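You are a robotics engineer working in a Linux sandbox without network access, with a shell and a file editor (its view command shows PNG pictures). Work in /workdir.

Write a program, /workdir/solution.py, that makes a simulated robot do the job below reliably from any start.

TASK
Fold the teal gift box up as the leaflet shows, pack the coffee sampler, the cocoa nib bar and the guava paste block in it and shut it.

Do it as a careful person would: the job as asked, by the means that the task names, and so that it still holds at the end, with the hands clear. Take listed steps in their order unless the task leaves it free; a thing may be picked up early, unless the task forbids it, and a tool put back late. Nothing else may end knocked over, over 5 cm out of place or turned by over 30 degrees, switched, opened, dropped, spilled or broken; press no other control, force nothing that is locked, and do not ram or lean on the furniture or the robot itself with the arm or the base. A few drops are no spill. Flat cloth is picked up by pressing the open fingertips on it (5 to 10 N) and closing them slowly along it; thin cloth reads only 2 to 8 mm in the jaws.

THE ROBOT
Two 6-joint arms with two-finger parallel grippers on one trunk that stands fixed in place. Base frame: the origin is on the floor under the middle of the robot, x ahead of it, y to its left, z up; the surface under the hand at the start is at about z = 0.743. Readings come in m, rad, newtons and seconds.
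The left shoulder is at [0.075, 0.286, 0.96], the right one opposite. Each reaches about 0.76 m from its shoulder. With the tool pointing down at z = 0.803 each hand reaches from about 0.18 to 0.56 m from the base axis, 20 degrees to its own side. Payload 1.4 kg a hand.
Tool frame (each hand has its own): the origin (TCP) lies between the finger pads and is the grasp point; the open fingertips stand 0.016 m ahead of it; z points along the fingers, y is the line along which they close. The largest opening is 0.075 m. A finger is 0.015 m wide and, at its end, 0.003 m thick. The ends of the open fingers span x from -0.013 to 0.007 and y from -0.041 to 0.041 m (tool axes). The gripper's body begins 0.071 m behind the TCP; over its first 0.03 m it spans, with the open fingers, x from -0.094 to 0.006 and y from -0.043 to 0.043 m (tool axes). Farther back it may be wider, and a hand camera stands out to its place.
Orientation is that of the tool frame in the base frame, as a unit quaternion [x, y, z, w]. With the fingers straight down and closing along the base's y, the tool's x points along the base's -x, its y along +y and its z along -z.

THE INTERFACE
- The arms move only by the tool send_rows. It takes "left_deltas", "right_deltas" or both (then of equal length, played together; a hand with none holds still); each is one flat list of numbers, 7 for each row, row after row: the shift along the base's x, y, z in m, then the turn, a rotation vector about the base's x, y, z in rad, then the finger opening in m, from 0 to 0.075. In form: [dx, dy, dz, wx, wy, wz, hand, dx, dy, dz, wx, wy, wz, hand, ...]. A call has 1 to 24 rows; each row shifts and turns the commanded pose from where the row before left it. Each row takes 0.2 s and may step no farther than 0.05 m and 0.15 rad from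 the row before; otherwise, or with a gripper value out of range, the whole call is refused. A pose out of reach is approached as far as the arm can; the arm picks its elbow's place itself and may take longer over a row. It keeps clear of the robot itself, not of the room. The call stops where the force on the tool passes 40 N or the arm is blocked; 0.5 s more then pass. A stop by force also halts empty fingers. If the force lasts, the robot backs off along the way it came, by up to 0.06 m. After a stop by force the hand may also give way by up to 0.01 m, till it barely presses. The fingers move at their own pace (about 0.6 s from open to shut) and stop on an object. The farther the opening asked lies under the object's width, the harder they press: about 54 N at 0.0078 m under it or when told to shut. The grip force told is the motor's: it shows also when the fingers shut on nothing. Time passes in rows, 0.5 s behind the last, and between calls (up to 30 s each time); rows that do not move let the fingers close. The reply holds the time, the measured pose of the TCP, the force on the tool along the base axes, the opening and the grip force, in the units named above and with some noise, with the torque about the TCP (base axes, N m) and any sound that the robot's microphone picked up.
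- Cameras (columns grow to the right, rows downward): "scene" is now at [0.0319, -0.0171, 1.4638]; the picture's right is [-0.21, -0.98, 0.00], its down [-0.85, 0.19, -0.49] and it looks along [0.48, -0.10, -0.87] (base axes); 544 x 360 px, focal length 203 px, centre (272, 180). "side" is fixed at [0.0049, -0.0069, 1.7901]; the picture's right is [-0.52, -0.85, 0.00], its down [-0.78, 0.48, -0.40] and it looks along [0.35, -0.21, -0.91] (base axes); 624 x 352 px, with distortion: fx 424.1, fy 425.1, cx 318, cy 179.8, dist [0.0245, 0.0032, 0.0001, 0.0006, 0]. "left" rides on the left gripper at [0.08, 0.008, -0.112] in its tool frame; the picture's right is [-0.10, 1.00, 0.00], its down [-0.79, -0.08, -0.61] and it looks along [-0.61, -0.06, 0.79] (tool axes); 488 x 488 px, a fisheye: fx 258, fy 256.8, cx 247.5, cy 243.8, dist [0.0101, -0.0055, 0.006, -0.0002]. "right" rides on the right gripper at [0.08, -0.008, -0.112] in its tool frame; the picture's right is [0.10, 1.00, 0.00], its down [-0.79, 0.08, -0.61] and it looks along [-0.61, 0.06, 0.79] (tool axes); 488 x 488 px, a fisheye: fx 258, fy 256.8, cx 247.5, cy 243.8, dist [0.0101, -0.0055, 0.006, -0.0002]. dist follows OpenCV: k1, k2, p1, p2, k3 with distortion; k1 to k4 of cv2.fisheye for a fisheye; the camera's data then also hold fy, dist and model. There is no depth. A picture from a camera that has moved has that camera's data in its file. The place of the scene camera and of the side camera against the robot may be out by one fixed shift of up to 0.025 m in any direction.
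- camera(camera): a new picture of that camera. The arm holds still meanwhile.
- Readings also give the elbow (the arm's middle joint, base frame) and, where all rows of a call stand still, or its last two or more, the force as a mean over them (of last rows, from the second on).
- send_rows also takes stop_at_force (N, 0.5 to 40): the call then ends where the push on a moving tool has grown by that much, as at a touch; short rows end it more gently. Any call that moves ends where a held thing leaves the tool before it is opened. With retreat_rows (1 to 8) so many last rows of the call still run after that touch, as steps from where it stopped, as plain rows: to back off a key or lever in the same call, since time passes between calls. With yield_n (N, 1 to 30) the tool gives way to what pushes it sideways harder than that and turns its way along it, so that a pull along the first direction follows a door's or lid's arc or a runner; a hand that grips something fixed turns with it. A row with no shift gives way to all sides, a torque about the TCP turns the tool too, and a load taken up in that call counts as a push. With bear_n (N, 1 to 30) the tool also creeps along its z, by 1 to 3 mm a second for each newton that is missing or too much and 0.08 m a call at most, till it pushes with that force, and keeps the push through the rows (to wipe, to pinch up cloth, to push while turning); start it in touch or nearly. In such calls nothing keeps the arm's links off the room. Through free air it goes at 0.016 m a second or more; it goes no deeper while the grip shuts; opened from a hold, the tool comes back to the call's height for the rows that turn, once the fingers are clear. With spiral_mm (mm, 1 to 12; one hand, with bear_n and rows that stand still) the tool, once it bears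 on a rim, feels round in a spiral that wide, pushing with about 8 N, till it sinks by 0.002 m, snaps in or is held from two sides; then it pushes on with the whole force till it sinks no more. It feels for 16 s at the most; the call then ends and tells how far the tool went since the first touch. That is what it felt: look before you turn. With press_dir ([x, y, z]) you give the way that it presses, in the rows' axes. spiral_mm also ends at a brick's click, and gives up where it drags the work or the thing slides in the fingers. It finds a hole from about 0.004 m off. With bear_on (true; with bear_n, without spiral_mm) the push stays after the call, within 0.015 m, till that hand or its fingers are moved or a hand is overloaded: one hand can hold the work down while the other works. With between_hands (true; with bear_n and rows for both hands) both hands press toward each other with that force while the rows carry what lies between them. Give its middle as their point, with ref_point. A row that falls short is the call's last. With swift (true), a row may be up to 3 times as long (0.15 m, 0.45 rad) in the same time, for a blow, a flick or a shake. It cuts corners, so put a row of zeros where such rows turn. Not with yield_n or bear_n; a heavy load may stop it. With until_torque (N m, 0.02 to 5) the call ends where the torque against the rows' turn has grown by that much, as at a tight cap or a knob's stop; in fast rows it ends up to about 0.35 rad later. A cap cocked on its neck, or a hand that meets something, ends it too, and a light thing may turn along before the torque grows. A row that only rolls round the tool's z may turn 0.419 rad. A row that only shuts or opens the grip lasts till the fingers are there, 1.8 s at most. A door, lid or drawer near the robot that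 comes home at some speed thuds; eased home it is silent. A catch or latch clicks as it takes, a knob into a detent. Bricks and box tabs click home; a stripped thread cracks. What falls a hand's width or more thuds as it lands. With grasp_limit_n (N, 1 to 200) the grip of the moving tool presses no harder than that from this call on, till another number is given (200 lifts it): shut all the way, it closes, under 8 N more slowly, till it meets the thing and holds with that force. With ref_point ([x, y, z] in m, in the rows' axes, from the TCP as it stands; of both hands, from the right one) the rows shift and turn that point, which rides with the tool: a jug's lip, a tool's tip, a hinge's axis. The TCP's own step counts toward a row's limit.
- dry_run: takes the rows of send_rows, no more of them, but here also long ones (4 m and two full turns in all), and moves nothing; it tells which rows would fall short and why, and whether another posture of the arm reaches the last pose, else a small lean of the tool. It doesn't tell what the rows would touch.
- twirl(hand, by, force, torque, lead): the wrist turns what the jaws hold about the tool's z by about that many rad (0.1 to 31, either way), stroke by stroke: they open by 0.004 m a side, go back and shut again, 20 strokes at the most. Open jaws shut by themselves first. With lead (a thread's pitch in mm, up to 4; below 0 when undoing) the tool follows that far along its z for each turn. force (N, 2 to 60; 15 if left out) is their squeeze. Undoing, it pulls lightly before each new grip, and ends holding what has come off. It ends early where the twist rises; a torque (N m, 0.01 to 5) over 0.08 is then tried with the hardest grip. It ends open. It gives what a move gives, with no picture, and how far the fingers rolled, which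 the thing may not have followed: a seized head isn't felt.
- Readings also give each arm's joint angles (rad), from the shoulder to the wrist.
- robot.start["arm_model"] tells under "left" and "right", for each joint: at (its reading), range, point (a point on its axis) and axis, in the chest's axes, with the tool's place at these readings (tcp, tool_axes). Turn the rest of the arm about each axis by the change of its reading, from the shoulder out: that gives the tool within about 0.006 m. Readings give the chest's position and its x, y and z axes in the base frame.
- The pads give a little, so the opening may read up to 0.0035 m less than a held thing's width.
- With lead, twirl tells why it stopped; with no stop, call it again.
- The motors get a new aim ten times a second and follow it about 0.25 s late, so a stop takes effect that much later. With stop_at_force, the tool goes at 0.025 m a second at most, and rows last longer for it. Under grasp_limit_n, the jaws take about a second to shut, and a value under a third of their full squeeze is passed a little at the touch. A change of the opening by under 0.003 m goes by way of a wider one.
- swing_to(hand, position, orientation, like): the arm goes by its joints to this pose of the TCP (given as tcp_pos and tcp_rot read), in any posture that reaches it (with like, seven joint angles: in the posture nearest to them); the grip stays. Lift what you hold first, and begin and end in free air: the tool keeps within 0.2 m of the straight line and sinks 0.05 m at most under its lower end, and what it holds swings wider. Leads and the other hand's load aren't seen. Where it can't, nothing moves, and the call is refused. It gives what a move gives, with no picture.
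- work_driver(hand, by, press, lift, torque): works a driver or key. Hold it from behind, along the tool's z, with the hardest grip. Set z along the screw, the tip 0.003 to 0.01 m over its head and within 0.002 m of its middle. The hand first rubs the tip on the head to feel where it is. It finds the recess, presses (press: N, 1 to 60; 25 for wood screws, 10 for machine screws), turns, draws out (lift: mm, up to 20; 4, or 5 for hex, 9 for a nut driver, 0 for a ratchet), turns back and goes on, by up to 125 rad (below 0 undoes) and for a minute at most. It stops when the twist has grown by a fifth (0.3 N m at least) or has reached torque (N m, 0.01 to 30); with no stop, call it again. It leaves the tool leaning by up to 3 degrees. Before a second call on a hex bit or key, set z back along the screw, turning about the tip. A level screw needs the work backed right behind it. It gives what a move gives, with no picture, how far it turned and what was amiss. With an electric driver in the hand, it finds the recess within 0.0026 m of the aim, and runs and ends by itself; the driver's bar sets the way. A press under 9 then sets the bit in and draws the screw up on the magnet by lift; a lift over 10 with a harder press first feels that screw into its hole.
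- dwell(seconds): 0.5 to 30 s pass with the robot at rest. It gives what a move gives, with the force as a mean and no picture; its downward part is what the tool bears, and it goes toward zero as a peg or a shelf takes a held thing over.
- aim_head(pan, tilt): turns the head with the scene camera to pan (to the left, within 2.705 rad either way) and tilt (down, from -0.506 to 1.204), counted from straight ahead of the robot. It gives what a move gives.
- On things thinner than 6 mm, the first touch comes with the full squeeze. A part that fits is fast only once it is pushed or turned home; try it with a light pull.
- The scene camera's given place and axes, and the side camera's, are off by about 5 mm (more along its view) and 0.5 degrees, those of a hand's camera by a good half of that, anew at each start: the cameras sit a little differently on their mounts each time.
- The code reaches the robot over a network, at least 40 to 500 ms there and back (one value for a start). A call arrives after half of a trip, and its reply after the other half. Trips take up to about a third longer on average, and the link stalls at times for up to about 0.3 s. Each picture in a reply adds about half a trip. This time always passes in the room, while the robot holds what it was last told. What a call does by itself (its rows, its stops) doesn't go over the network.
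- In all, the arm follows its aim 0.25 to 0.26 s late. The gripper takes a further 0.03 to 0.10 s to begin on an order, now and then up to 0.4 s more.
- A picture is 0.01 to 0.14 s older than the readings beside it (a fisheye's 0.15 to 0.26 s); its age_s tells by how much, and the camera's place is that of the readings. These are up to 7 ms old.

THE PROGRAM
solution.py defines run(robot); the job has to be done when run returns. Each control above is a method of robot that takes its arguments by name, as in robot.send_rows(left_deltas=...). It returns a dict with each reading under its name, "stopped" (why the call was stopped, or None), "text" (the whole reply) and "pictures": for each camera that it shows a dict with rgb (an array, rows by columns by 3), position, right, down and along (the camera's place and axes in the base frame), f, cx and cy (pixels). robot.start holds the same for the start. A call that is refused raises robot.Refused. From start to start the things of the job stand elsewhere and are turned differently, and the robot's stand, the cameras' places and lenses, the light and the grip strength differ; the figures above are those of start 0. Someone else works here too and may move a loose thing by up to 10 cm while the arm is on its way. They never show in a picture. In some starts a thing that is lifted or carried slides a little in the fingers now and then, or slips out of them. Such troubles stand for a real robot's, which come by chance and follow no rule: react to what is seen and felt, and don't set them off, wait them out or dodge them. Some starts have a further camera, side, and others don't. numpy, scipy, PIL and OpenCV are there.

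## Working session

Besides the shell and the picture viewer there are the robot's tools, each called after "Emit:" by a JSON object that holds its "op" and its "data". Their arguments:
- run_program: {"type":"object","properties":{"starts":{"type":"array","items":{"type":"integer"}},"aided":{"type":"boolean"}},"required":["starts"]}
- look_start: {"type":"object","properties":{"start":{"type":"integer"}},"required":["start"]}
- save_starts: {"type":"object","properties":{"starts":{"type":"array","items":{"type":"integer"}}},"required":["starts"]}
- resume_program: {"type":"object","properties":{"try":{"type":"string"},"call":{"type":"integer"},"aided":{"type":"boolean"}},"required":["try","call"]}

Start 0 reads:
time: 0.0
left_tcp_pos: [0.2632, 0.069, 1.0144]
left_tcp_rot: [0.003, 1.0, -0.006, -0.001]
left_force: [0.0, -0.4, 0.0]
left_torque: [0.0, -0.02, -0.03]
left_grip_width: 0.0751
left_grip_force: 0.2
left_joint angles: [0.747, 0.26, 0.0, 1.395, 1.482, 1.56, 0.742]
left_elbow: [0.1231, 0.2402, 1.2152]
right_tcp_pos: [0.3268, -0.2206, 0.9542]
right_tcp_rot: [-0.001, 1.0, 0.003, 0.0]
right_force: [0.7, 0.1, 0.3]
right_torque: [0.01, 0.04, 0.03]
right_grip_width: 0.075
right_grip_force: 0.1
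right_joint angles: [0.248, 0.188, 0.0, 1.723, 1.23, 1.564, 0.246]
right_elbow: [0.1253, -0.2825, 1.2162]
chest position: [0.0001, -0.0001, 0.9601]
chest axes: [[1.0, 0.0, 0.0], [0.0, 1.0, 0.0], [0.0, 0.0, 1.0]]
head pan, tilt: [-0.215, 1.059]
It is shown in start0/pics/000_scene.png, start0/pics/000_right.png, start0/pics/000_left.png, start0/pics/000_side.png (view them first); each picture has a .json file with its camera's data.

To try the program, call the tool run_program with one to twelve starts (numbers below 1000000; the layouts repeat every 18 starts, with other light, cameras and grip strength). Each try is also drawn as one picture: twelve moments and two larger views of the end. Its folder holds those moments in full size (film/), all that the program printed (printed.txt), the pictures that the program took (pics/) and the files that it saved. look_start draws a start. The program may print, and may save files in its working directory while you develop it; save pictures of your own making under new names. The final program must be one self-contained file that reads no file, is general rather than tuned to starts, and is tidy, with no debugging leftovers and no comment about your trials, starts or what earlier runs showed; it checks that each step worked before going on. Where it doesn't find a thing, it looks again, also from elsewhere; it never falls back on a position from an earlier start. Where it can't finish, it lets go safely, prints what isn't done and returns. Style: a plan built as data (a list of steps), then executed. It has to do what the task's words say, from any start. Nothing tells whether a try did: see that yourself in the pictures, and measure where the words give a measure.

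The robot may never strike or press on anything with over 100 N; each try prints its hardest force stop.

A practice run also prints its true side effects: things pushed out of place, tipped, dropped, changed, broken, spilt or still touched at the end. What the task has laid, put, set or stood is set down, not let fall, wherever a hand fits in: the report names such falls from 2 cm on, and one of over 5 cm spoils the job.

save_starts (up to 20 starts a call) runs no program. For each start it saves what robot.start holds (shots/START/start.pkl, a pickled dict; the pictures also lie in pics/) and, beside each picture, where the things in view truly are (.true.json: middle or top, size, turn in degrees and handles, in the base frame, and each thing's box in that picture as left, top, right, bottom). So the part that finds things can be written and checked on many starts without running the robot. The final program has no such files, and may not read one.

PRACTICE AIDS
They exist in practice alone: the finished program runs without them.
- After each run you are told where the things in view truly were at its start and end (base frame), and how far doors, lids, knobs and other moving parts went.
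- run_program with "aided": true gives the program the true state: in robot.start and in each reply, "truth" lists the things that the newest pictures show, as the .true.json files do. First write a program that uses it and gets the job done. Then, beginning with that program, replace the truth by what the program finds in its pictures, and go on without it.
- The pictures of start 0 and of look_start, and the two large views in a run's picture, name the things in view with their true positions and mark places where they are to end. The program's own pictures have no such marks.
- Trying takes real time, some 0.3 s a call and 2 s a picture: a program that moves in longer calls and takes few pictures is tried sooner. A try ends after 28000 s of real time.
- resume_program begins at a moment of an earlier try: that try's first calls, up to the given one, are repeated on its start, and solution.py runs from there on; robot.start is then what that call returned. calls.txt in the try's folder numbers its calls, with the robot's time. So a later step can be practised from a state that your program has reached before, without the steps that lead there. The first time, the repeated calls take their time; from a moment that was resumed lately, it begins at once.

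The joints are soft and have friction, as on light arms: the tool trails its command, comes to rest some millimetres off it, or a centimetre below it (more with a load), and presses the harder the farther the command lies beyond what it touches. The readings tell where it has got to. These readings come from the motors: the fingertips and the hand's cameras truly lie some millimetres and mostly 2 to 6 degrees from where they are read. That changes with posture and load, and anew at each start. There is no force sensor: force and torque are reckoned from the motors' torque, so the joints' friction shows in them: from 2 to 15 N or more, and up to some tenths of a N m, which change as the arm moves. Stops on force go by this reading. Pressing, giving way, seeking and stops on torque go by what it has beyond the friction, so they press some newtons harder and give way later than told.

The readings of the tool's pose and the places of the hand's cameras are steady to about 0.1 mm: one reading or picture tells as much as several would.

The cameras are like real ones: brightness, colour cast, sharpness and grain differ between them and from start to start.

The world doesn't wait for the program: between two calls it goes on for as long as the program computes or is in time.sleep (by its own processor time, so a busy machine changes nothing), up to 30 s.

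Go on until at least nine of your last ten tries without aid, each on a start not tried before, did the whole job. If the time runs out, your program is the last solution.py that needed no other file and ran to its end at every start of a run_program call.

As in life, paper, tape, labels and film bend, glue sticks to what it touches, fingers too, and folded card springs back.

```bash
cd /workdir; ls -laR . | head -60; cat start0/pics/*.json; nproc; free -g; python3 -V; pip list 2>/dev/null
```

```text
.:
total 16
drwxr-xr-x  4 agent agent 4096 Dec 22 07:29 .
drwxr-xr-x 22 root  root  4096 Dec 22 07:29 ..
drwxr-xr-x  2 agent agent 4096 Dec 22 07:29 pics
drwxr-xr-x  3 agent agent 4096 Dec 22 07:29 start0

./pics:
total 8
drwxr-xr-x 2 agent agent 4096 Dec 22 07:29 .
drwxr-xr-x 4 agent agent 4096 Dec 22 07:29 ..

./start0:
total 12
drwxr-xr-x 3 agent agent 4096 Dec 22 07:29 .
drwxr-xr-x 4 agent agent 4096 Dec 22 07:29 ..
drwxr-xr-x 2 agent agent 4096 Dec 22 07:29 pics

./start0/pics:
total 1484
drwxr-xr-x 2 agent agent   4096 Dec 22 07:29 .
drwxr-xr-x 3 agent agent   4096 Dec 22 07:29 ..
-rw-r--r-- 1 agent agent    273 Jan  1  1970 000_left.json
-rw-r--r-- 1 agent agent 365183 Jan  1  1970 000_left.png
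-rw-r--r-- 1 agent agent    274 Jan  1  1970 000_right.json
-rw-r--r-- 1 agent agent 357590 Jan  1  1970 000_right.png
-rw-r--r-- 1 agent agent    198 Jan  1  1970 000_scene.json
-rw-r--r-- 1 agent agent 371318 Jan  1  1970 000_scene.png
-rw-r--r-- 1 agent agent    277 Jan  1  1970 000_side.json
-rw-r--r-- 1 agent agent 391603 Jan  1  1970 000_side.png
{"position": [0.1832, 0.0777, 1.1259], "right": [0.1011, 0.9948, -0.0138], "down": [0.7868, -0.0715, 0.613], "along": [0.6088, -0.0729, -0.79], "f": 258.0, "cx": 247.5, "cy": 243.8, "fy": 256.8, "dist": [0.0101, -0.0055, 0.006, -0.0002], "model": "fisheye", "age_s": 0.218}{"position": [0.2458, -0.2297, 1.066], "right": [-0.1004, 0.9949, 0.0053], "down": [0.7861, 0.0761, 0.6134], "along": [0.6098, 0.0657, -0.7898], "f": 258.0, "cx": 247.5, "cy": 243.8, "fy": 256.8, "dist": [0.0101, -0.0055, 0.006, -0.0002], "model": "fisheye", "age_s": 0.185}{"position": [0.0319, -0.0171, 1.4638], "right": [-0.2139, -0.9769, 0.0], "down": [-0.8521, 0.1866, -0.489], "along": [0.4777, -0.1046, -0.8723], "f": 202.9, "cx": 272.0, "cy": 180.0, "age_s": 0.02}{"position": [0.0049, -0.0069, 1.7901], "right": [-0.5214, -0.8533, 0.0], "down": [-0.7804, 0.4768, -0.4046], "along": [0.3452, -0.2109, -0.9145], "f": 424.1, "cx": 318.0, "cy": 179.8, "fy": 425.1, "dist": [0.0245, 0.0032, 0.0001, 0.0006, 0], "model": "radial", "age_s": 0.069}2
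               total        used        free      shared  buff/cache   available
Mem:               3           0           3           0           0           3
Swap:              0           0           0
Python 3.13.15
```

View /workdir/start0/pics/000_scene.png

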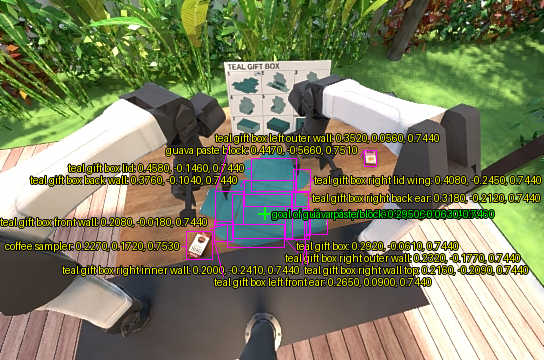

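View /workdir/start0/pics/000_right.png

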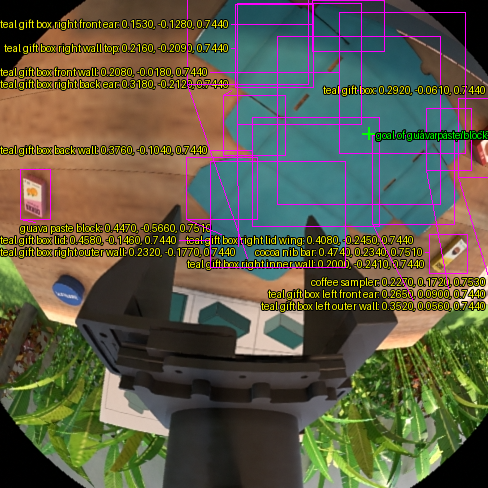

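View /workdir/start0/pics/000_left.png

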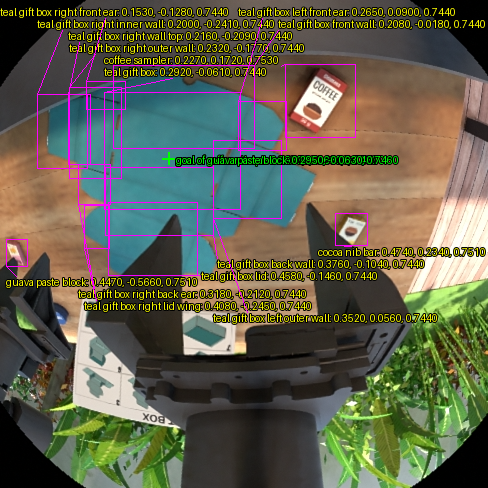

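View /workdir/start0/pics/000_side.png

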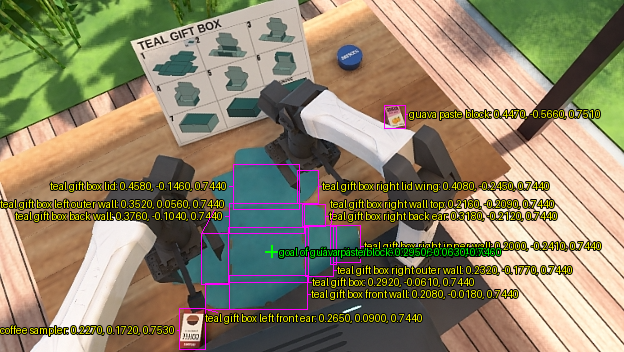

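Emit:
{"op": "save_starts", "data": {"starts": [0,1,2,3,4,5,6,7,8,9,10,11,12,13,14,15,16,17]}}

```text
shots/0: start.pkl, pics/000_scene.true.json, pics/000_right.true.json, pics/000_left.true.json, pics/000_side.true.json
shots/1: start.pkl, pics/000_scene.true.json, pics/000_right.true.json, pics/000_left.true.json, pics/000_side.true.json
shots/2: start.pkl, pics/000_scene.true.json, pics/000_right.true.json, pics/000_left.true.json, pics/000_side.true.json
shots/3: start.pkl, pics/000_scene.true.json, pics/000_right.true.json, pics/000_left.true.json, pics/000_side.true.json
shots/4: start.pkl, pics/000_scene.true.json, pics/000_right.true.json, pics/000_left.true.json, pics/000_side.true.json
shots/5: start.pkl, pics/000_scene.true.json, pics/000_right.true.json, pics/000_left.true.json, pics/000_side.true.json
shots/6: start.pkl, pics/000_scene.true.json, pics/000_right.true.json, pics/000_left.true.json, pics/000_side.true.json
shots/7: start.pkl, pics/000_scene.true.json, pics/000_right.true.json, pics/000_left.true.json, pics/000_side.true.json
shots/8: start.pkl, pics/000_scene.true.json, pics/000_right.true.json, pics/000_left.true.json, pics/000_side.true.json
shots/9: start.pkl, pics/000_scene.true.json, pics/000_right.true.json, pics/000_left.true.json, pics/000_side.true.json
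shots/10: start.pkl, pics/000_scene.true.json, pics/000_right.true.json, pics/000_left.true.json, pics/000_side.true.json
shots/11: start.pkl, pics/000_scene.true.json, pics/000_right.true.json, pics/000_left.true.json, pics/000_side.true.json
shots/12: start.pkl, pics/000_scene.true.json, pics/000_right.true.json, pics/000_left.true.json, pics/000_side.true.json
shots/13: start.pkl, pics/000_scene.true.json, pics/000_right.true.json, pics/000_left.true.json, pics/000_side.true.json
shots/14: start.pkl, pics/000_scene.true.json, pics/000_right.true.json, pics/000_left.true.json, pics/000_side.true.json
shots/15: start.pkl, pics/000_scene.true.json, pics/000_right.true.json, pics/000_left.true.json, pics/000_side.true.json
shots/16: start.pkl, pics/000_scene.true.json, pics/000_right.true.json, pics/000_left.true.json, pics/000_side.true.json
shots/17: start.pkl, pics/000_scene.true.json, pics/000_right.true.json, pics/000_left.true.json, pics/000_side.true.json
```

```bash
cd /workdir; python3 -c "
import numpy, scipy, cv2, PIL; print(numpy.__version__, scipy.__version__, cv2.__version__, PIL.__version__)
import pkgutil; print([m.name for m in pkgutil.iter_modules() if 'site' in str(m.module_finder)])"; which gcc g++ cc
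```

```text
2.3.5 1.16.1 4.12.0 12.3.0
['OpenGL', 'PIL', 'absl', 'etils', 'fsspec', 'glfw', 'importlib_resources', 'mujoco', 'numpy', 'scipy', 'typing_extensions', 'zipp']which: no gcc in (/usr/local/sbin:/usr/local/bin:/usr/sbin:/usr/bin:/sbin:/bin)
which: no g++ in (/usr/local/sbin:/usr/local/bin:/usr/sbin:/usr/bin:/sbin:/bin)
which: no cc in (/usr/local/sbin:/usr/local/bin:/usr/sbin:/usr/bin:/sbin:/bin)
```

```bash
cd /workdir; ls shots/0 shots/0/pics; cat shots/0/pics/000_scene.true.json; python3 -c "
import pickle
d=pickle.load(open('shots/0/start.pkl','rb'))
for k,v in d.items():
    if k!='pictures': print(k,v)
for k,v in d['pictures'].items(): print(k,{a:(b if a!='rgb' else b.shape) for a,b in v.items()})
"
```

```text
shots/0:
pics
start.pkl

shots/0/pics:
000_left.json
000_left.png
000_left.true.json
000_right.json
000_right.png
000_right.true.json
000_scene.json
000_scene.png
000_scene.true.json
000_side.json
000_side.png
000_side.true.json
{"time_s": 0.0, "things": [{"name": "teal gift box", "centre": [0.292, -0.061, 0.744], "size": [0.196, 0.123, 0.003], "yaw": -117.0, "tilt": 0, "foot_top_z": [0.743, 0.746], "box": [232, 194, 292, 238]}, {"name": "coffee sampler", "centre": [0.227, 0.172, 0.753], "size": [0.046, 0.085, 0.02], "yaw": 57.0, "tilt": 0, "foot_top_z": [0.743, 0.763], "box": [186, 231, 212, 259]}, {"name": "teal gift box inside", "top": [0.295, -0.063, 0.746], "size": [0.152, 0.096], "yaw": -117.0}, {"name": "cocoa nib bar", "centre": [0.474, 0.234, 0.751], "size": [0.04, 0.088, 0.016], "yaw": -112.0, "tilt": 0, "foot_top_z": [0.743, 0.759]}, {"name": "guava paste block", "centre": [0.447, -0.566, 0.751], "size": [0.042, 0.07, 0.017], "yaw": -110.0, "tilt": 0, "foot_top_z": [0.743, 0.76], "box": [364, 150, 376, 166]}, {"name": "teal gift box right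 back ear", "centre": [0.318, -0.212, 0.744], "handles": [[0.305, -0.23, 0.744]], "moves": "turns", "axis": [-0.89, 0.46, 0.0], "pivot": [0.333, -0.189, 0.744], "now": 0.0, "shut_open": [90.0, 0.0], "box": [291, 192, 308, 209]}, {"name": "teal gift box right lid wing", "centre": [0.408, -0.245, 0.744], "handles": [[0.408, -0.272, 0.744]], "moves": "turns", "axis": [-0.89, 0.46, 0.0], "pivot": [0.417, -0.223, 0.744], "now": 0.0, "shut_open": [90.0, 0.0], "box": [293, 169, 310, 191]}, {"name": "teal gift box right outer wall", "centre": [0.232, -0.177, 0.744], "moves": "turns", "axis": [-0.89, 0.46, 0.0], "pivot": [0.247, -0.148, 0.744], "now": 0.0, "shut_open": [90.0, 0.0], "box": [285, 206, 309, 239]}, {"name": "teal gift box right wall top", "centre": [0.216, -0.209, 0.744], "moves": "turns", "axis": [-0.89, 0.46, 0.0], "pivot": [0.217, -0.206, 0.744], "now": 0.0, "shut_open": [90.0, 0.0], "box": [304, 211, 310, 235]}, {"name": "teal gift box back wall", "centre": [0.376, -0.104, 0.744], "moves": "turns", "axis": [-0.46, -0.89, 0.0], "pivot": [0.346, -0.089, 0.744], "now": -0.0, "shut_open": [90.0, 0.0], "box": [244, 180, 295, 206]}, {"name": "teal gift box right inner wall", "centre": [0.2, -0.241, 0.744], "handles": [[0.189, -0.262, 0.744]], "moves": "turns", "axis": [-0.89, 0.46, 0.0], "pivot": [0.214, -0.212, 0.744], "now": 0.0, "shut_open": [90.0, 0.0], "box": [306, 211, 327, 234]}, {"name": "teal gift box lid", "centre": [0.458, -0.146, 0.744], "moves": "turns", "axis": [-0.46, -0.89, 0.0], "pivot": [0.404, -0.119, 0.744], "now": -0.0, "shut_open": [90.0, 0.0], "box": [251, 158, 296, 191]}, {"name": "teal gift box left front ear", "centre": [0.265, 0.09, 0.744], "handles": [[0.279, 0.108, 0.744]], "moves": "turns", "axis": [0.89, -0.46, 0.0], "pivot": [0.251, 0.067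, 0.744], "now": -0.0, "shut_open": [90.0, 0.0], "box": [214, 221, 233, 241]}, {"name": "teal gift box left outer wall", "centre": [0.352, 0.056, 0.744], "moves": "turns", "axis": [0.89, -0.46, 0.0], "pivot": [0.337, 0.027, 0.744], "now": 0.0, "shut_open": [90.0, 0.0], "box": [215, 191, 243, 224]}, {"name": "teal gift box right front ear", "centre": [0.153, -0.128, 0.744], "handles": [[0.147, -0.149, 0.744]], "moves": "turns", "axis": [-0.89, 0.46, 0.0], "pivot": [0.164, -0.102, 0.744], "now": -0.0, "shut_open": [90.0, 0.0]}, {"name": "teal gift box front wall", "centre": [0.208, -0.018, 0.744], "moves": "turns", "axis": [0.46, 0.89, 0.0], "pivot": [0.237, -0.033, 0.744], "now": 0.0, "shut_open": [90.0, 0.0], "box": [227, 224, 284, 247]}]}stopped None
text time: 0.0
left_tcp_pos: [0.2632, 0.069, 1.0144]
left_tcp_rot: [0.003, 1.0, -0.006, -0.001]
left_force: [0.0, -0.4, 0.0]
left_torque: [0.0, -0.02, -0.03]
left_grip_width: 0.0751
left_grip_force: 0.2
left_joint angles: [0.747, 0.26, 0.0, 1.395, 1.482, 1.56, 0.742]
left_elbow: [0.1231, 0.2402, 1.2152]
right_tcp_pos: [0.3268, -0.2206, 0.9542]
right_tcp_rot: [-0.001, 1.0, 0.003, 0.0]
right_force: [0.7, 0.1, 0.3]
right_torque: [0.01, 0.04, 0.03]
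right_grip_width: 0.075
right_grip_force: 0.1
right_joint angles: [0.248, 0.188, 0.0, 1.723, 1.23, 1.564, 0.246]
right_elbow: [0.1253, -0.2825, 1.2162]
chest position: [0.0001, -0.0001, 0.9601]
chest axes: [[1.0, 0.0, 0.0], [0.0, 1.0, 0.0], [0.0, 0.0, 1.0]]
head pan, tilt: [-0.215, 1.059]
time 0.0
left_tcp_pos [0.2632, 0.069, 1.0144]
left_tcp_rot [0.003, 1.0, -0.006, -0.001]
left_force [0.0, -0.4, 0.0]
left_torque [0.0, -0.02, -0.03]
left_grip_width 0.0751
left_grip_force 0.2
left_joint angles [0.747, 0.26, 0.0, 1.395, 1.482, 1.56, 0.742]
left_elbow [0.1231, 0.2402, 1.2152]
right_tcp_pos [0.3268, -0.2206, 0.9542]
right_tcp_rot [-0.001, 1.0, 0.003, 0.0]
right_force [0.7, 0.1, 0.3]
right_torque [0.01, 0.04, 0.03]
right_grip_width 0.075
right_grip_force 0.1
right_joint angles [0.248, 0.188, 0.0, 1.723, 1.23, 1.564, 0.246]
right_elbow [0.1253, -0.2825, 1.2162]
chest position [0.0001, -0.0001, 0.9601]
chest axes [[1.0, 0.0, 0.0], [0.0, 1.0, 0.0], [0.0, 0.0, 1.0]]
head pan, tilt [-0.215, 1.059]
arm_model {'left': {'at': [0.74683, 0.25936, 0.0, 1.39399, 1.48091, 1.56032, 0.74142], 'range': [[-2.58309, 3.01942], [-1.53589, 2.05949], [0.0, 0.0], [0.03491, 3.05433], [-1.53589, 1.53589], [0.03491, 3.10669], [-2.05949, 2.05949]], 'point': [[0.06, 0.3, -0.0409], [0.0747, 0.2864, 0.0], [0.0747, 0.2864, 0.0], [0.1243, 0.2404, 0.2552], [0.3072, 0.0712, 0.2948], [0.3366, 0.044, 0.221], [0.3075, 0.0704, 0.1855]], 'axis': [[0.0, 0.0, -1.0], [0.6793, 0.7339, 0.0], [0.0, 0.0, 0.0], [0.6793, 0.7339, 0.0], [0.6793, 0.7339, 0.0], [0.7339, -0.6793, 0.0072], [0.0019, 0.0127, 0.9999]], 'slides': [False, False, False, False, False, False, False], 'tcp': [0.2633, 0.069, 0.0545], 'tool_axes': [[-1.0, 0.0054, 0.0018], [0.0054, 0.9999, -0.0127], [-0.0019, -0.0127, -0.9999]]}, 'right': {'at': [0.24731,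 0.18815, 0.0, 1.72194, 1.23063, 1.56434, 0.24609], 'range': [[-2.58309, 3.01942], [-1.53589, 2.05949], [0.0, 0.0], [0.03491, 3.05433], [-1.53589, 1.53589], [0.03491, 3.10669], [-2.05949, 2.05949]], 'point': [[0.06, -0.3, -0.0409], [0.0794, -0.2951, 0.0], [0.0794, -0.2951, 0.0], [0.1273, -0.283, 0.2593], [0.3706, -0.2215, 0.2344], [0.409, -0.2119, 0.1604], [0.3707, -0.2213, 0.1251]], 'axis': [[0.0, 0.0, 1.0], [-0.2448, 0.9696, 0.0], [0.0, 0.0, 0.0], [-0.2448, 0.9696, 0.0], [-0.2448, 0.9696, 0.0], [-0.9696, -0.2448, -0.0009], [-0.0007, 0.0064, -1.0]], 'slides': [False, False, False, False, False, False, False], 'tcp': [0.3266, -0.2205, -0.0059], 'tool_axes': [[-1.0, -0.0012, 0.0007], [-0.0012, 1.0, 0.0064], [-0.0007, 0.0064, -1.0]]}}
scene {'position': array([ 0.0319, -0.0171,  1.4638]), 'right': array([-0.2139, -0.9769,  0.    ]), 'down': array([-0.8521,  0.1866, -0.489 ]), 'along': array([ 0.4777, -0.1046, -0.8723]), 'f': 202.9, 'cx': 272.0, 'cy': 180.0, 'age_s': 0.02, 'rgb': (360, 544, 3)}
right {'position': array([ 0.2458, -0.2297,  1.066 ]), 'right': array([-0.1004,  0.9949,  0.0053]), 'down': array([0.7861, 0.0761, 0.6134]), 'along': array([ 0.6098,  0.0657, -0.7898]), 'f': 258.0, 'cx': 247.5, 'cy': 243.8, 'fy': 256.8, 'dist': array([ 0.0101, -0.0055,  0.006 , -0.0002]), 'model': 'fisheye', 'age_s': 0.185, 'rgb': (488, 488, 3)}
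left {'position': array([0.1832, 0.0777, 1.1259]), 'right': array([ 0.1011,  0.9948, -0.0138]), 'down': array([ 0.7868, -0.0715,  0.613 ]), 'along': array([ 0.6088, -0.0729, -0.79  ]), 'f': 258.0, 'cx': 247.5, 'cy': 243.8, 'fy': 256.8, 'dist': array([ 0.0101, -0.0055,  0.006 , -0.0002]), 'model': 'fisheye', 'age_s': 0.218, 'rgb': (488, 488, 3)}
side {'position': array([ 0.0049, -0.0069,  1.7901]), 'right': array([-0.5214, -0.8533,  0.    ]), 'down': array([-0.7804,  0.4768, -0.4046]), 'along': array([ 0.3452, -0.2109, -0.9145]), 'f': 424.1, 'cx': 318.0, 'cy': 179.8, 'fy': 425.1, 'dist': array([0.0245, 0.0032, 0.0001, 0.0006, 0.    ]), 'model': 'radial', 'age_s': 0.069, 'rgb': (352, 624, 3)}
```

```bash
cd /workdir; cat > summ.py <<'E'
import json,glob,pickle,numpy as np
for s in range(18):
    th={}
    for f in glob.glob(f'shots/{s}/pics/*.true.json'):
        for t in json.load(open(f))['things']: th.setdefault(t['name'],t)
    d=pickle.load(open(f'shots/{s}/start.pkl','rb'))
    print(s,list(d['pictures']),d['left_tcp_pos'],d['right_tcp_pos'],d['chest position'],d['head pan, tilt'])
    for n,t in th.items():
        if 'size' in t: print('    ',n,t.get('centre',t.get('top')),t['size'],t['yaw'])
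    print('    ',[n.split('box ')[-1] for n,t in th.items() if 'size' not in t])
E
python3 summ.py
python3 -c "
import cv2,pickle,numpy as np
ims=[pickle.load(open(f'shots/{s}/start.pkl','rb'))['pictures']['scene']['rgb'] for s in range(18)]
print([i.shape for i in ims])
for k in range(2):
  m=np.vstack([np.hstack([cv2.resize(i,(544,360)) for i in ims[k*9+r*3:k*9+r*3+3]]) for r in range(3)])
  cv2.imwrite(f'pics/m{k}.png',m[...,::-1])
"
```

```text
0 ['scene', 'right', 'left', 'side'] [0.2632, 0.069, 1.0144] [0.3268, -0.2206, 0.9542] [0.0001, -0.0001, 0.9601] [-0.215, 1.059]
     teal gift box [0.292, -0.061, 0.744] [0.196, 0.123, 0.003] -117.0
     coffee sampler [0.227, 0.172, 0.753] [0.046, 0.085, 0.02] 57.0
     teal gift box inside [0.295, -0.063, 0.746] [0.152, 0.096] -117.0
     cocoa nib bar [0.474, 0.234, 0.751] [0.04, 0.088, 0.016] -112.0
     guava paste block [0.447, -0.566, 0.751] [0.042, 0.07, 0.017] -110.0
     ['right back ear', 'right lid wing', 'right outer wall', 'right wall top', 'back wall', 'right inner wall', 'lid', 'left front ear', 'left outer wall', 'right front ear', 'front wall']
1 ['scene', 'right', 'left', 'side'] [0.2284, 0.6062, 0.9555] [0.272, -0.0007, 0.955] [-0.0001, -0.0001, 0.9601] [0.026, 1.094]
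     teal gift box [0.248, 0.086, 0.744] [0.196, 0.123, 0.003] -88.0
     coffee sampler [0.475, 0.316, 0.753] [0.046, 0.085, 0.02] 89.0
     teal gift box inside [0.252, 0.086, 0.746] [0.152, 0.096] -88.0
     cocoa nib bar [0.464, 0.45, 0.751] [0.04, 0.088, 0.016] -178.0
     guava paste block [0.45, -0.203, 0.751] [0.042, 0.07, 0.017] 27.0
     ['right outer wall', 'right back ear', 'right wall top', 'right inner wall', 'back wall', 'right front ear', 'front wall', 'right lid wing', 'lid', 'left outer wall', 'left back ear']
2 ['scene', 'right', 'left', 'side'] [0.3238, 0.2283, 0.9539] [0.2549, -0.0895, 1.0006] [0.0, -0.0, 0.96] [0.155, 1.094]
     teal gift box [0.257, 0.012, 0.744] [0.196, 0.123, 0.003] -97.0
     coffee sampler [0.327, 0.343, 0.753] [0.046, 0.085, 0.02] 140.0
     teal gift box inside [0.261, 0.012, 0.746] [0.152, 0.096] -97.0
     cocoa nib bar [0.514, 0.262, 0.751] [0.04, 0.088, 0.016] 127.0
     guava paste block [0.522, -0.292, 0.751] [0.042, 0.07, 0.017] -103.0
     ['left inner wall', 'left wall top', 'left outer wall', 'left back ear', 'right outer wall', 'left front ear', 'right wall top', 'right back ear', 'right front ear', 'right inner wall', 'left lid wing']
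3 ['scene', 'right', 'left', 'side'] [0.2723, 0.032, 0.9847] [0.334, -0.2831, 0.9544] [0.0, 0.0, 0.96] [-0.353, 1.194]
     teal gift box [0.289, -0.123, 0.744] [0.196, 0.123, 0.003] -72.0
     coffee sampler [0.252, 0.208, 0.753] [0.046, 0.085, 0.02] 72.0
     teal gift box inside [0.293, -0.122, 0.746] [0.152, 0.096] -72.0
     cocoa nib bar [0.404, 0.147, 0.751] [0.04, 0.088, 0.016] 98.0
     guava paste block [0.321, -0.471, 0.751] [0.042, 0.07, 0.017] 154.0
     ['right wall top', 'right outer wall', 'right inner wall', 'right front ear', 'right back ear', 'left wall top', 'left outer wall', 'left inner wall', 'left back ear', 'left front ear', 'front wall']
4 ['scene', 'right', 'left', 'side'] [0.3264, 0.5234, 0.9559] [0.3051, -0.1378, 1.0165] [0.0001, 0.0, 0.9602] [-0.016, 1.065]
     teal gift box [0.388, -0.04, 0.744] [0.196, 0.123, 0.003] -82.0
     coffee sampler [0.506, 0.228, 0.753] [0.046, 0.085, 0.02] -143.0
     teal gift box inside [0.392, -0.039, 0.746] [0.152, 0.096] -82.0
     cocoa nib bar [0.626, 0.323, 0.751] [0.04, 0.088, 0.016] -95.0
     guava paste block [0.291, -0.434, 0.751] [0.042, 0.07, 0.017] -54.0
     ['right front ear', 'front wall', 'right outer wall', 'right wall top', 'right inner wall', 'right back ear', 'left front ear', 'back wall', 'left outer wall', 'left wall top', 'left back ear']
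5 ['scene', 'right', 'left', 'side'] [0.3163, 0.1128, 0.9543] [0.2996, -0.1454, 1.0189] [-0.0001, -0.0002, 0.9599] [-0.019, 1.077]
     teal gift box [0.333, -0.039, 0.744] [0.196, 0.123, 0.003] -77.0
     coffee sampler [0.297, 0.297, 0.753] [0.046, 0.085, 0.02] 82.0
     teal gift box inside [0.337, -0.038, 0.746] [0.152, 0.096] -77.0
     cocoa nib bar [0.559, 0.209, 0.751] [0.04, 0.088, 0.016] 137.0
     guava paste block [0.296, -0.336, 0.751] [0.042, 0.07, 0.017] 175.0
     ['left outer wall', 'left wall top', 'left inner wall', 'left back ear', 'left front ear', 'back wall', 'left lid wing', 'right front ear', 'front wall', 'right outer wall', 'right wall top']
6 ['scene', 'right', 'left', 'side'] [0.3302, 0.2158, 0.9534] [0.2685, -0.0445, 0.9552] [-0.0002, -0.0001, 0.96] [0.199, 1.018]
     teal gift box [0.444, 0.065, 0.744] [0.196, 0.123, 0.003] -103.0
     coffee sampler [0.434, 0.482, 0.753] [0.046, 0.085, 0.02] 49.0
     teal gift box inside [0.448, 0.065, 0.746] [0.152, 0.096] -103.0
     cocoa nib bar [0.66, 0.333, 0.751] [0.04, 0.088, 0.016] 67.0
     guava paste block [0.334, -0.274, 0.751] [0.042, 0.07, 0.017] 5.0
     ['left front ear', 'right front ear', 'front wall', 'left outer wall', 'right wall top', 'right outer wall', 'left wall top', 'right inner wall', 'left inner wall', 'left back ear', 'right back ear']
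7 ['scene', 'right', 'left', 'side'] [0.2715, 0.0459, 0.9934] [0.3293, -0.2174, 0.9551] [0.0001, -0.0001, 0.96] [-0.316, 1.178]
     teal gift box [0.328, -0.13, 0.744] [0.196, 0.123, 0.003] -41.0
     coffee sampler [0.276, 0.164, 0.753] [0.046, 0.085, 0.02] 15.0
     teal gift box inside [0.331, -0.127, 0.746] [0.152, 0.096] -41.0
     cocoa nib bar [0.376, 0.218, 0.751] [0.04, 0.088, 0.016] -130.0
     guava paste block [0.316, -0.403, 0.751] [0.042, 0.07, 0.017] -129.0
     ['front wall', 'right front ear', 'right outer wall', 'right wall top', 'left back ear', 'right inner wall', 'left wall top', 'left outer wall', 'left lid wing', 'left inner wall', 'back wall']
8 ['scene', 'right', 'left', 'side'] [0.2859, 0.1744, 0.9897] [0.2667, -0.0495, 1.0069] [0.0001, 0.0001, 0.9598] [0.051, 1.056]
     teal gift box [0.453, 0.06, 0.744] [0.196, 0.123, 0.003] -124.0
     coffee sampler [0.321, 0.226, 0.753] [0.046, 0.085, 0.02] 84.0
     teal gift box inside [0.456, 0.057, 0.746] [0.152, 0.096] -124.0
     cocoa nib bar [0.571, 0.402, 0.751] [0.04, 0.088, 0.016] -58.0
     guava paste block [0.509, -0.345, 0.751] [0.042, 0.07, 0.017] 114.0
     ['front wall', 'right front ear', 'right inner wall', 'right wall top', 'right outer wall', 'left front ear', 'right back ear', 'left outer wall', 'left wall top', 'left inner wall', 'back wall']
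9 ['scene', 'right', 'left', 'side'] [0.3013, 0.1437, 0.9953] [0.2629, -0.0706, 0.9843] [0.0001, 0.0001, 0.9601] [0.161, 1.023]
     teal gift box [0.366, -0.004, 0.744] [0.196, 0.123, 0.003] -89.0
     coffee sampler [0.4, 0.327, 0.753] [0.046, 0.085, 0.02] 143.0
     teal gift box inside [0.37, -0.004, 0.746] [0.152, 0.096] -89.0
     cocoa nib bar [0.624, 0.332, 0.751] [0.04, 0.088, 0.016] 88.0
     guava paste block [0.538, -0.268, 0.751] [0.042, 0.07, 0.017] -2.0
     ['right front ear', 'front wall', 'left front ear', 'left wall top', 'left outer wall', 'left inner wall', 'right outer wall', 'right wall top', 'right inner wall', 'left back ear', 'right back ear']
10 ['scene', 'right', 'left', 'side'] [0.3267, 0.2229, 0.9541] [0.3111, -0.115, 0.9547] [-0.0, 0.0001, 0.96] [-0.119, 1.143]
     teal gift box [0.294, -0.003, 0.744] [0.196, 0.123, 0.003] -106.0
     coffee sampler [0.523, 0.189, 0.753] [0.046, 0.085, 0.02] -86.0
     teal gift box inside [0.297, -0.004, 0.746] [0.152, 0.096] -106.0
     cocoa nib bar [0.396, 0.335, 0.751] [0.04, 0.088, 0.016] -76.0
     guava paste block [0.217, -0.305, 0.751] [0.042, 0.07, 0.017] -53.0
     ['left inner wall', 'right back ear', 'right outer wall', 'left wall top', 'right wall top', 'left outer wall', 'back wall', 'right inner wall', 'left front ear', 'right front ear', 'right lid wing']
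11 ['scene', 'right', 'left', 'side'] [0.2738, 0.0258, 0.9777] [0.2874, -0.1686, 1.0186] [0.0001, 0.0, 0.9599] [-0.251, 1.187]
     teal gift box [0.263, -0.136, 0.744] [0.196, 0.123, 0.003] -122.0
     coffee sampler [0.22, 0.16, 0.753] [0.046, 0.085, 0.02] -90.0
     teal gift box inside [0.267, -0.138, 0.746] [0.152, 0.096] -122.0
     cocoa nib bar [0.485, 0.256, 0.751] [0.04, 0.088, 0.016] -20.0
     guava paste block [0.38, -0.412, 0.751] [0.042, 0.07, 0.017] 143.0
     ['left front ear', 'left wall top', 'left outer wall', 'left inner wall', 'front wall', 'back wall', 'left back ear', 'right back ear', 'right outer wall', 'lid', 'right wall top']
12 ['scene', 'right', 'left', 'side'] [0.3034, 0.2525, 0.9881] [0.2711, -0.0185, 0.956] [0.0001, -0.0, 0.96] [-0.01, 1.136]
     teal gift box [0.356, 0.123, 0.744] [0.196, 0.123, 0.003] -124.0
     coffee sampler [0.235, 0.32, 0.753] [0.046, 0.085, 0.02] 31.0
     teal gift box inside [0.359, 0.121, 0.746] [0.152, 0.096] -124.0
     cocoa nib bar [0.405, 0.344, 0.751] [0.04, 0.088, 0.016] -47.0
     guava paste block [0.434, -0.264, 0.751] [0.042, 0.07, 0.017] 62.0
     ['right wall top', 'right outer wall', 'right inner wall', 'right back ear', 'right front ear', 'left front ear', 'front wall', 'left outer wall', 'back wall', 'right lid wing', 'left wall top']
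13 ['scene', 'right', 'left', 'side'] [0.2531, 0.472, 1.0183] [0.264, -0.0771, 1.0007] [0.0, 0.0001, 0.9601] [0.023, 1.014]
     teal gift box [0.537, -0.005, 0.744] [0.196, 0.123, 0.003] 125.0
     coffee sampler [0.397, 0.261, 0.753] [0.046, 0.085, 0.02] 68.0
     teal gift box inside [0.534, -0.007, 0.746] [0.152, 0.096] 125.0
     cocoa nib bar [0.57, 0.272, 0.751] [0.04, 0.088, 0.016] -86.0
     guava paste block [0.433, -0.356, 0.751] [0.042, 0.07, 0.017] 151.0
     ['right lid wing', 'tuck flap', 'lid', 'right back ear', 'back wall', 'left lid wing', 'right outer wall', 'left back ear', 'right wall top', 'right inner wall', 'left outer wall']
14 ['scene', 'right', 'left', 'side'] [0.3548, 0.269, 0.9548] [0.2693, -0.0489, 0.9557] [-0.0001, 0.0, 0.9599] [0.113, 1.08]
     teal gift box [0.488, 0.061, 0.744] [0.196, 0.123, 0.003] 73.0
     coffee sampler [0.232, 0.424, 0.753] [0.046, 0.085, 0.02] 39.0
     teal gift box inside [0.484, 0.063, 0.746] [0.152, 0.096] 73.0
     cocoa nib bar [0.242, 0.301, 0.751] [0.04, 0.088, 0.016] 61.0
     guava paste block [0.39, -0.302, 0.751] [0.042, 0.07, 0.017] -29.0
     ['right lid wing', 'left lid wing', 'left back ear', 'right back ear', 'lid', 'left wall top', 'left inner wall', 'left outer wall', 'tuck flap', 'back wall', 'right wall top']
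15 ['scene', 'right', 'left', 'side'] [0.2614, 0.0793, 1.0012] [0.3427, -0.1968, 0.9544] [-0.0, -0.0, 0.96] [-0.25, 1.121]
     teal gift box [0.304, -0.134, 0.744] [0.196, 0.123, 0.003] -95.0
     coffee sampler [0.54, 0.139, 0.753] [0.046, 0.085, 0.02] 22.0
     teal gift box inside [0.308, -0.134, 0.746] [0.152, 0.096] -95.0
     cocoa nib bar [0.482, 0.284, 0.751] [0.04, 0.088, 0.016] 160.0
     guava paste block [0.285, -0.43, 0.751] [0.042, 0.07, 0.017] -169.0
     ['right back ear', 'back wall', 'right outer wall', 'right wall top', 'right inner wall', 'right lid wing', 'right front ear', 'front wall', 'lid', 'left inner wall', 'left wall top']
16 ['scene', 'right', 'left', 'side'] [0.2489, 0.4799, 1.0068] [0.3172, -0.1014, 0.955] [-0.0001, 0.0, 0.9603] [-0.021, 0.993]
     teal gift box [0.42, -0.015, 0.744] [0.196, 0.123, 0.003] -81.0
     coffee sampler [0.477, 0.285, 0.753] [0.046, 0.085, 0.02] -10.0
     teal gift box inside [0.424, -0.015, 0.746] [0.152, 0.096] -81.0
     cocoa nib bar [0.613, 0.272, 0.751] [0.04, 0.088, 0.016] -118.0
     guava paste block [0.608, -0.264, 0.751] [0.042, 0.07, 0.017] -167.0
     ['right front ear', 'front wall', 'right outer wall', 'right wall top', 'right inner wall', 'left front ear', 'right back ear', 'back wall', 'left outer wall', 'left wall top', 'left back ear']
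17 ['scene', 'right', 'left', 'side'] [0.2544, 0.0959, 1.0095] [0.3058, -0.1337, 0.9549] [0.0001, -0.0001, 0.96] [-0.141, 1.058]
     teal gift box [0.423, -0.043, 0.744] [0.196, 0.123, 0.003] -76.0
     coffee sampler [0.352, 0.271, 0.753] [0.046, 0.085, 0.02] 16.0
     teal gift box inside [0.427, -0.042, 0.746] [0.152, 0.096] -76.0
     cocoa nib bar [0.508, 0.315, 0.751] [0.04, 0.088, 0.016] -70.0
     guava paste block [0.431, -0.333, 0.751] [0.042, 0.07, 0.017] 58.0
     ['front wall', 'right front ear', 'right outer wall', 'right wall top', 'left front ear', 'right inner wall', 'left wall top', 'left inner wall', 'left outer wall', 'right back ear', 'back wall']
[(360, 544, 3), (360, 544, 3), (360, 544, 3), (360, 544, 3), (360, 544, 3), (360, 544, 3), (360, 544, 3), (360, 544, 3), (360, 544, 3), (360, 544, 3), (360, 544, 3), (360, 544, 3), (360, 544, 3), (360, 544, 3), (360, 544, 3), (360, 544, 3), (360, 544, 3), (360, 544, 3)]
```

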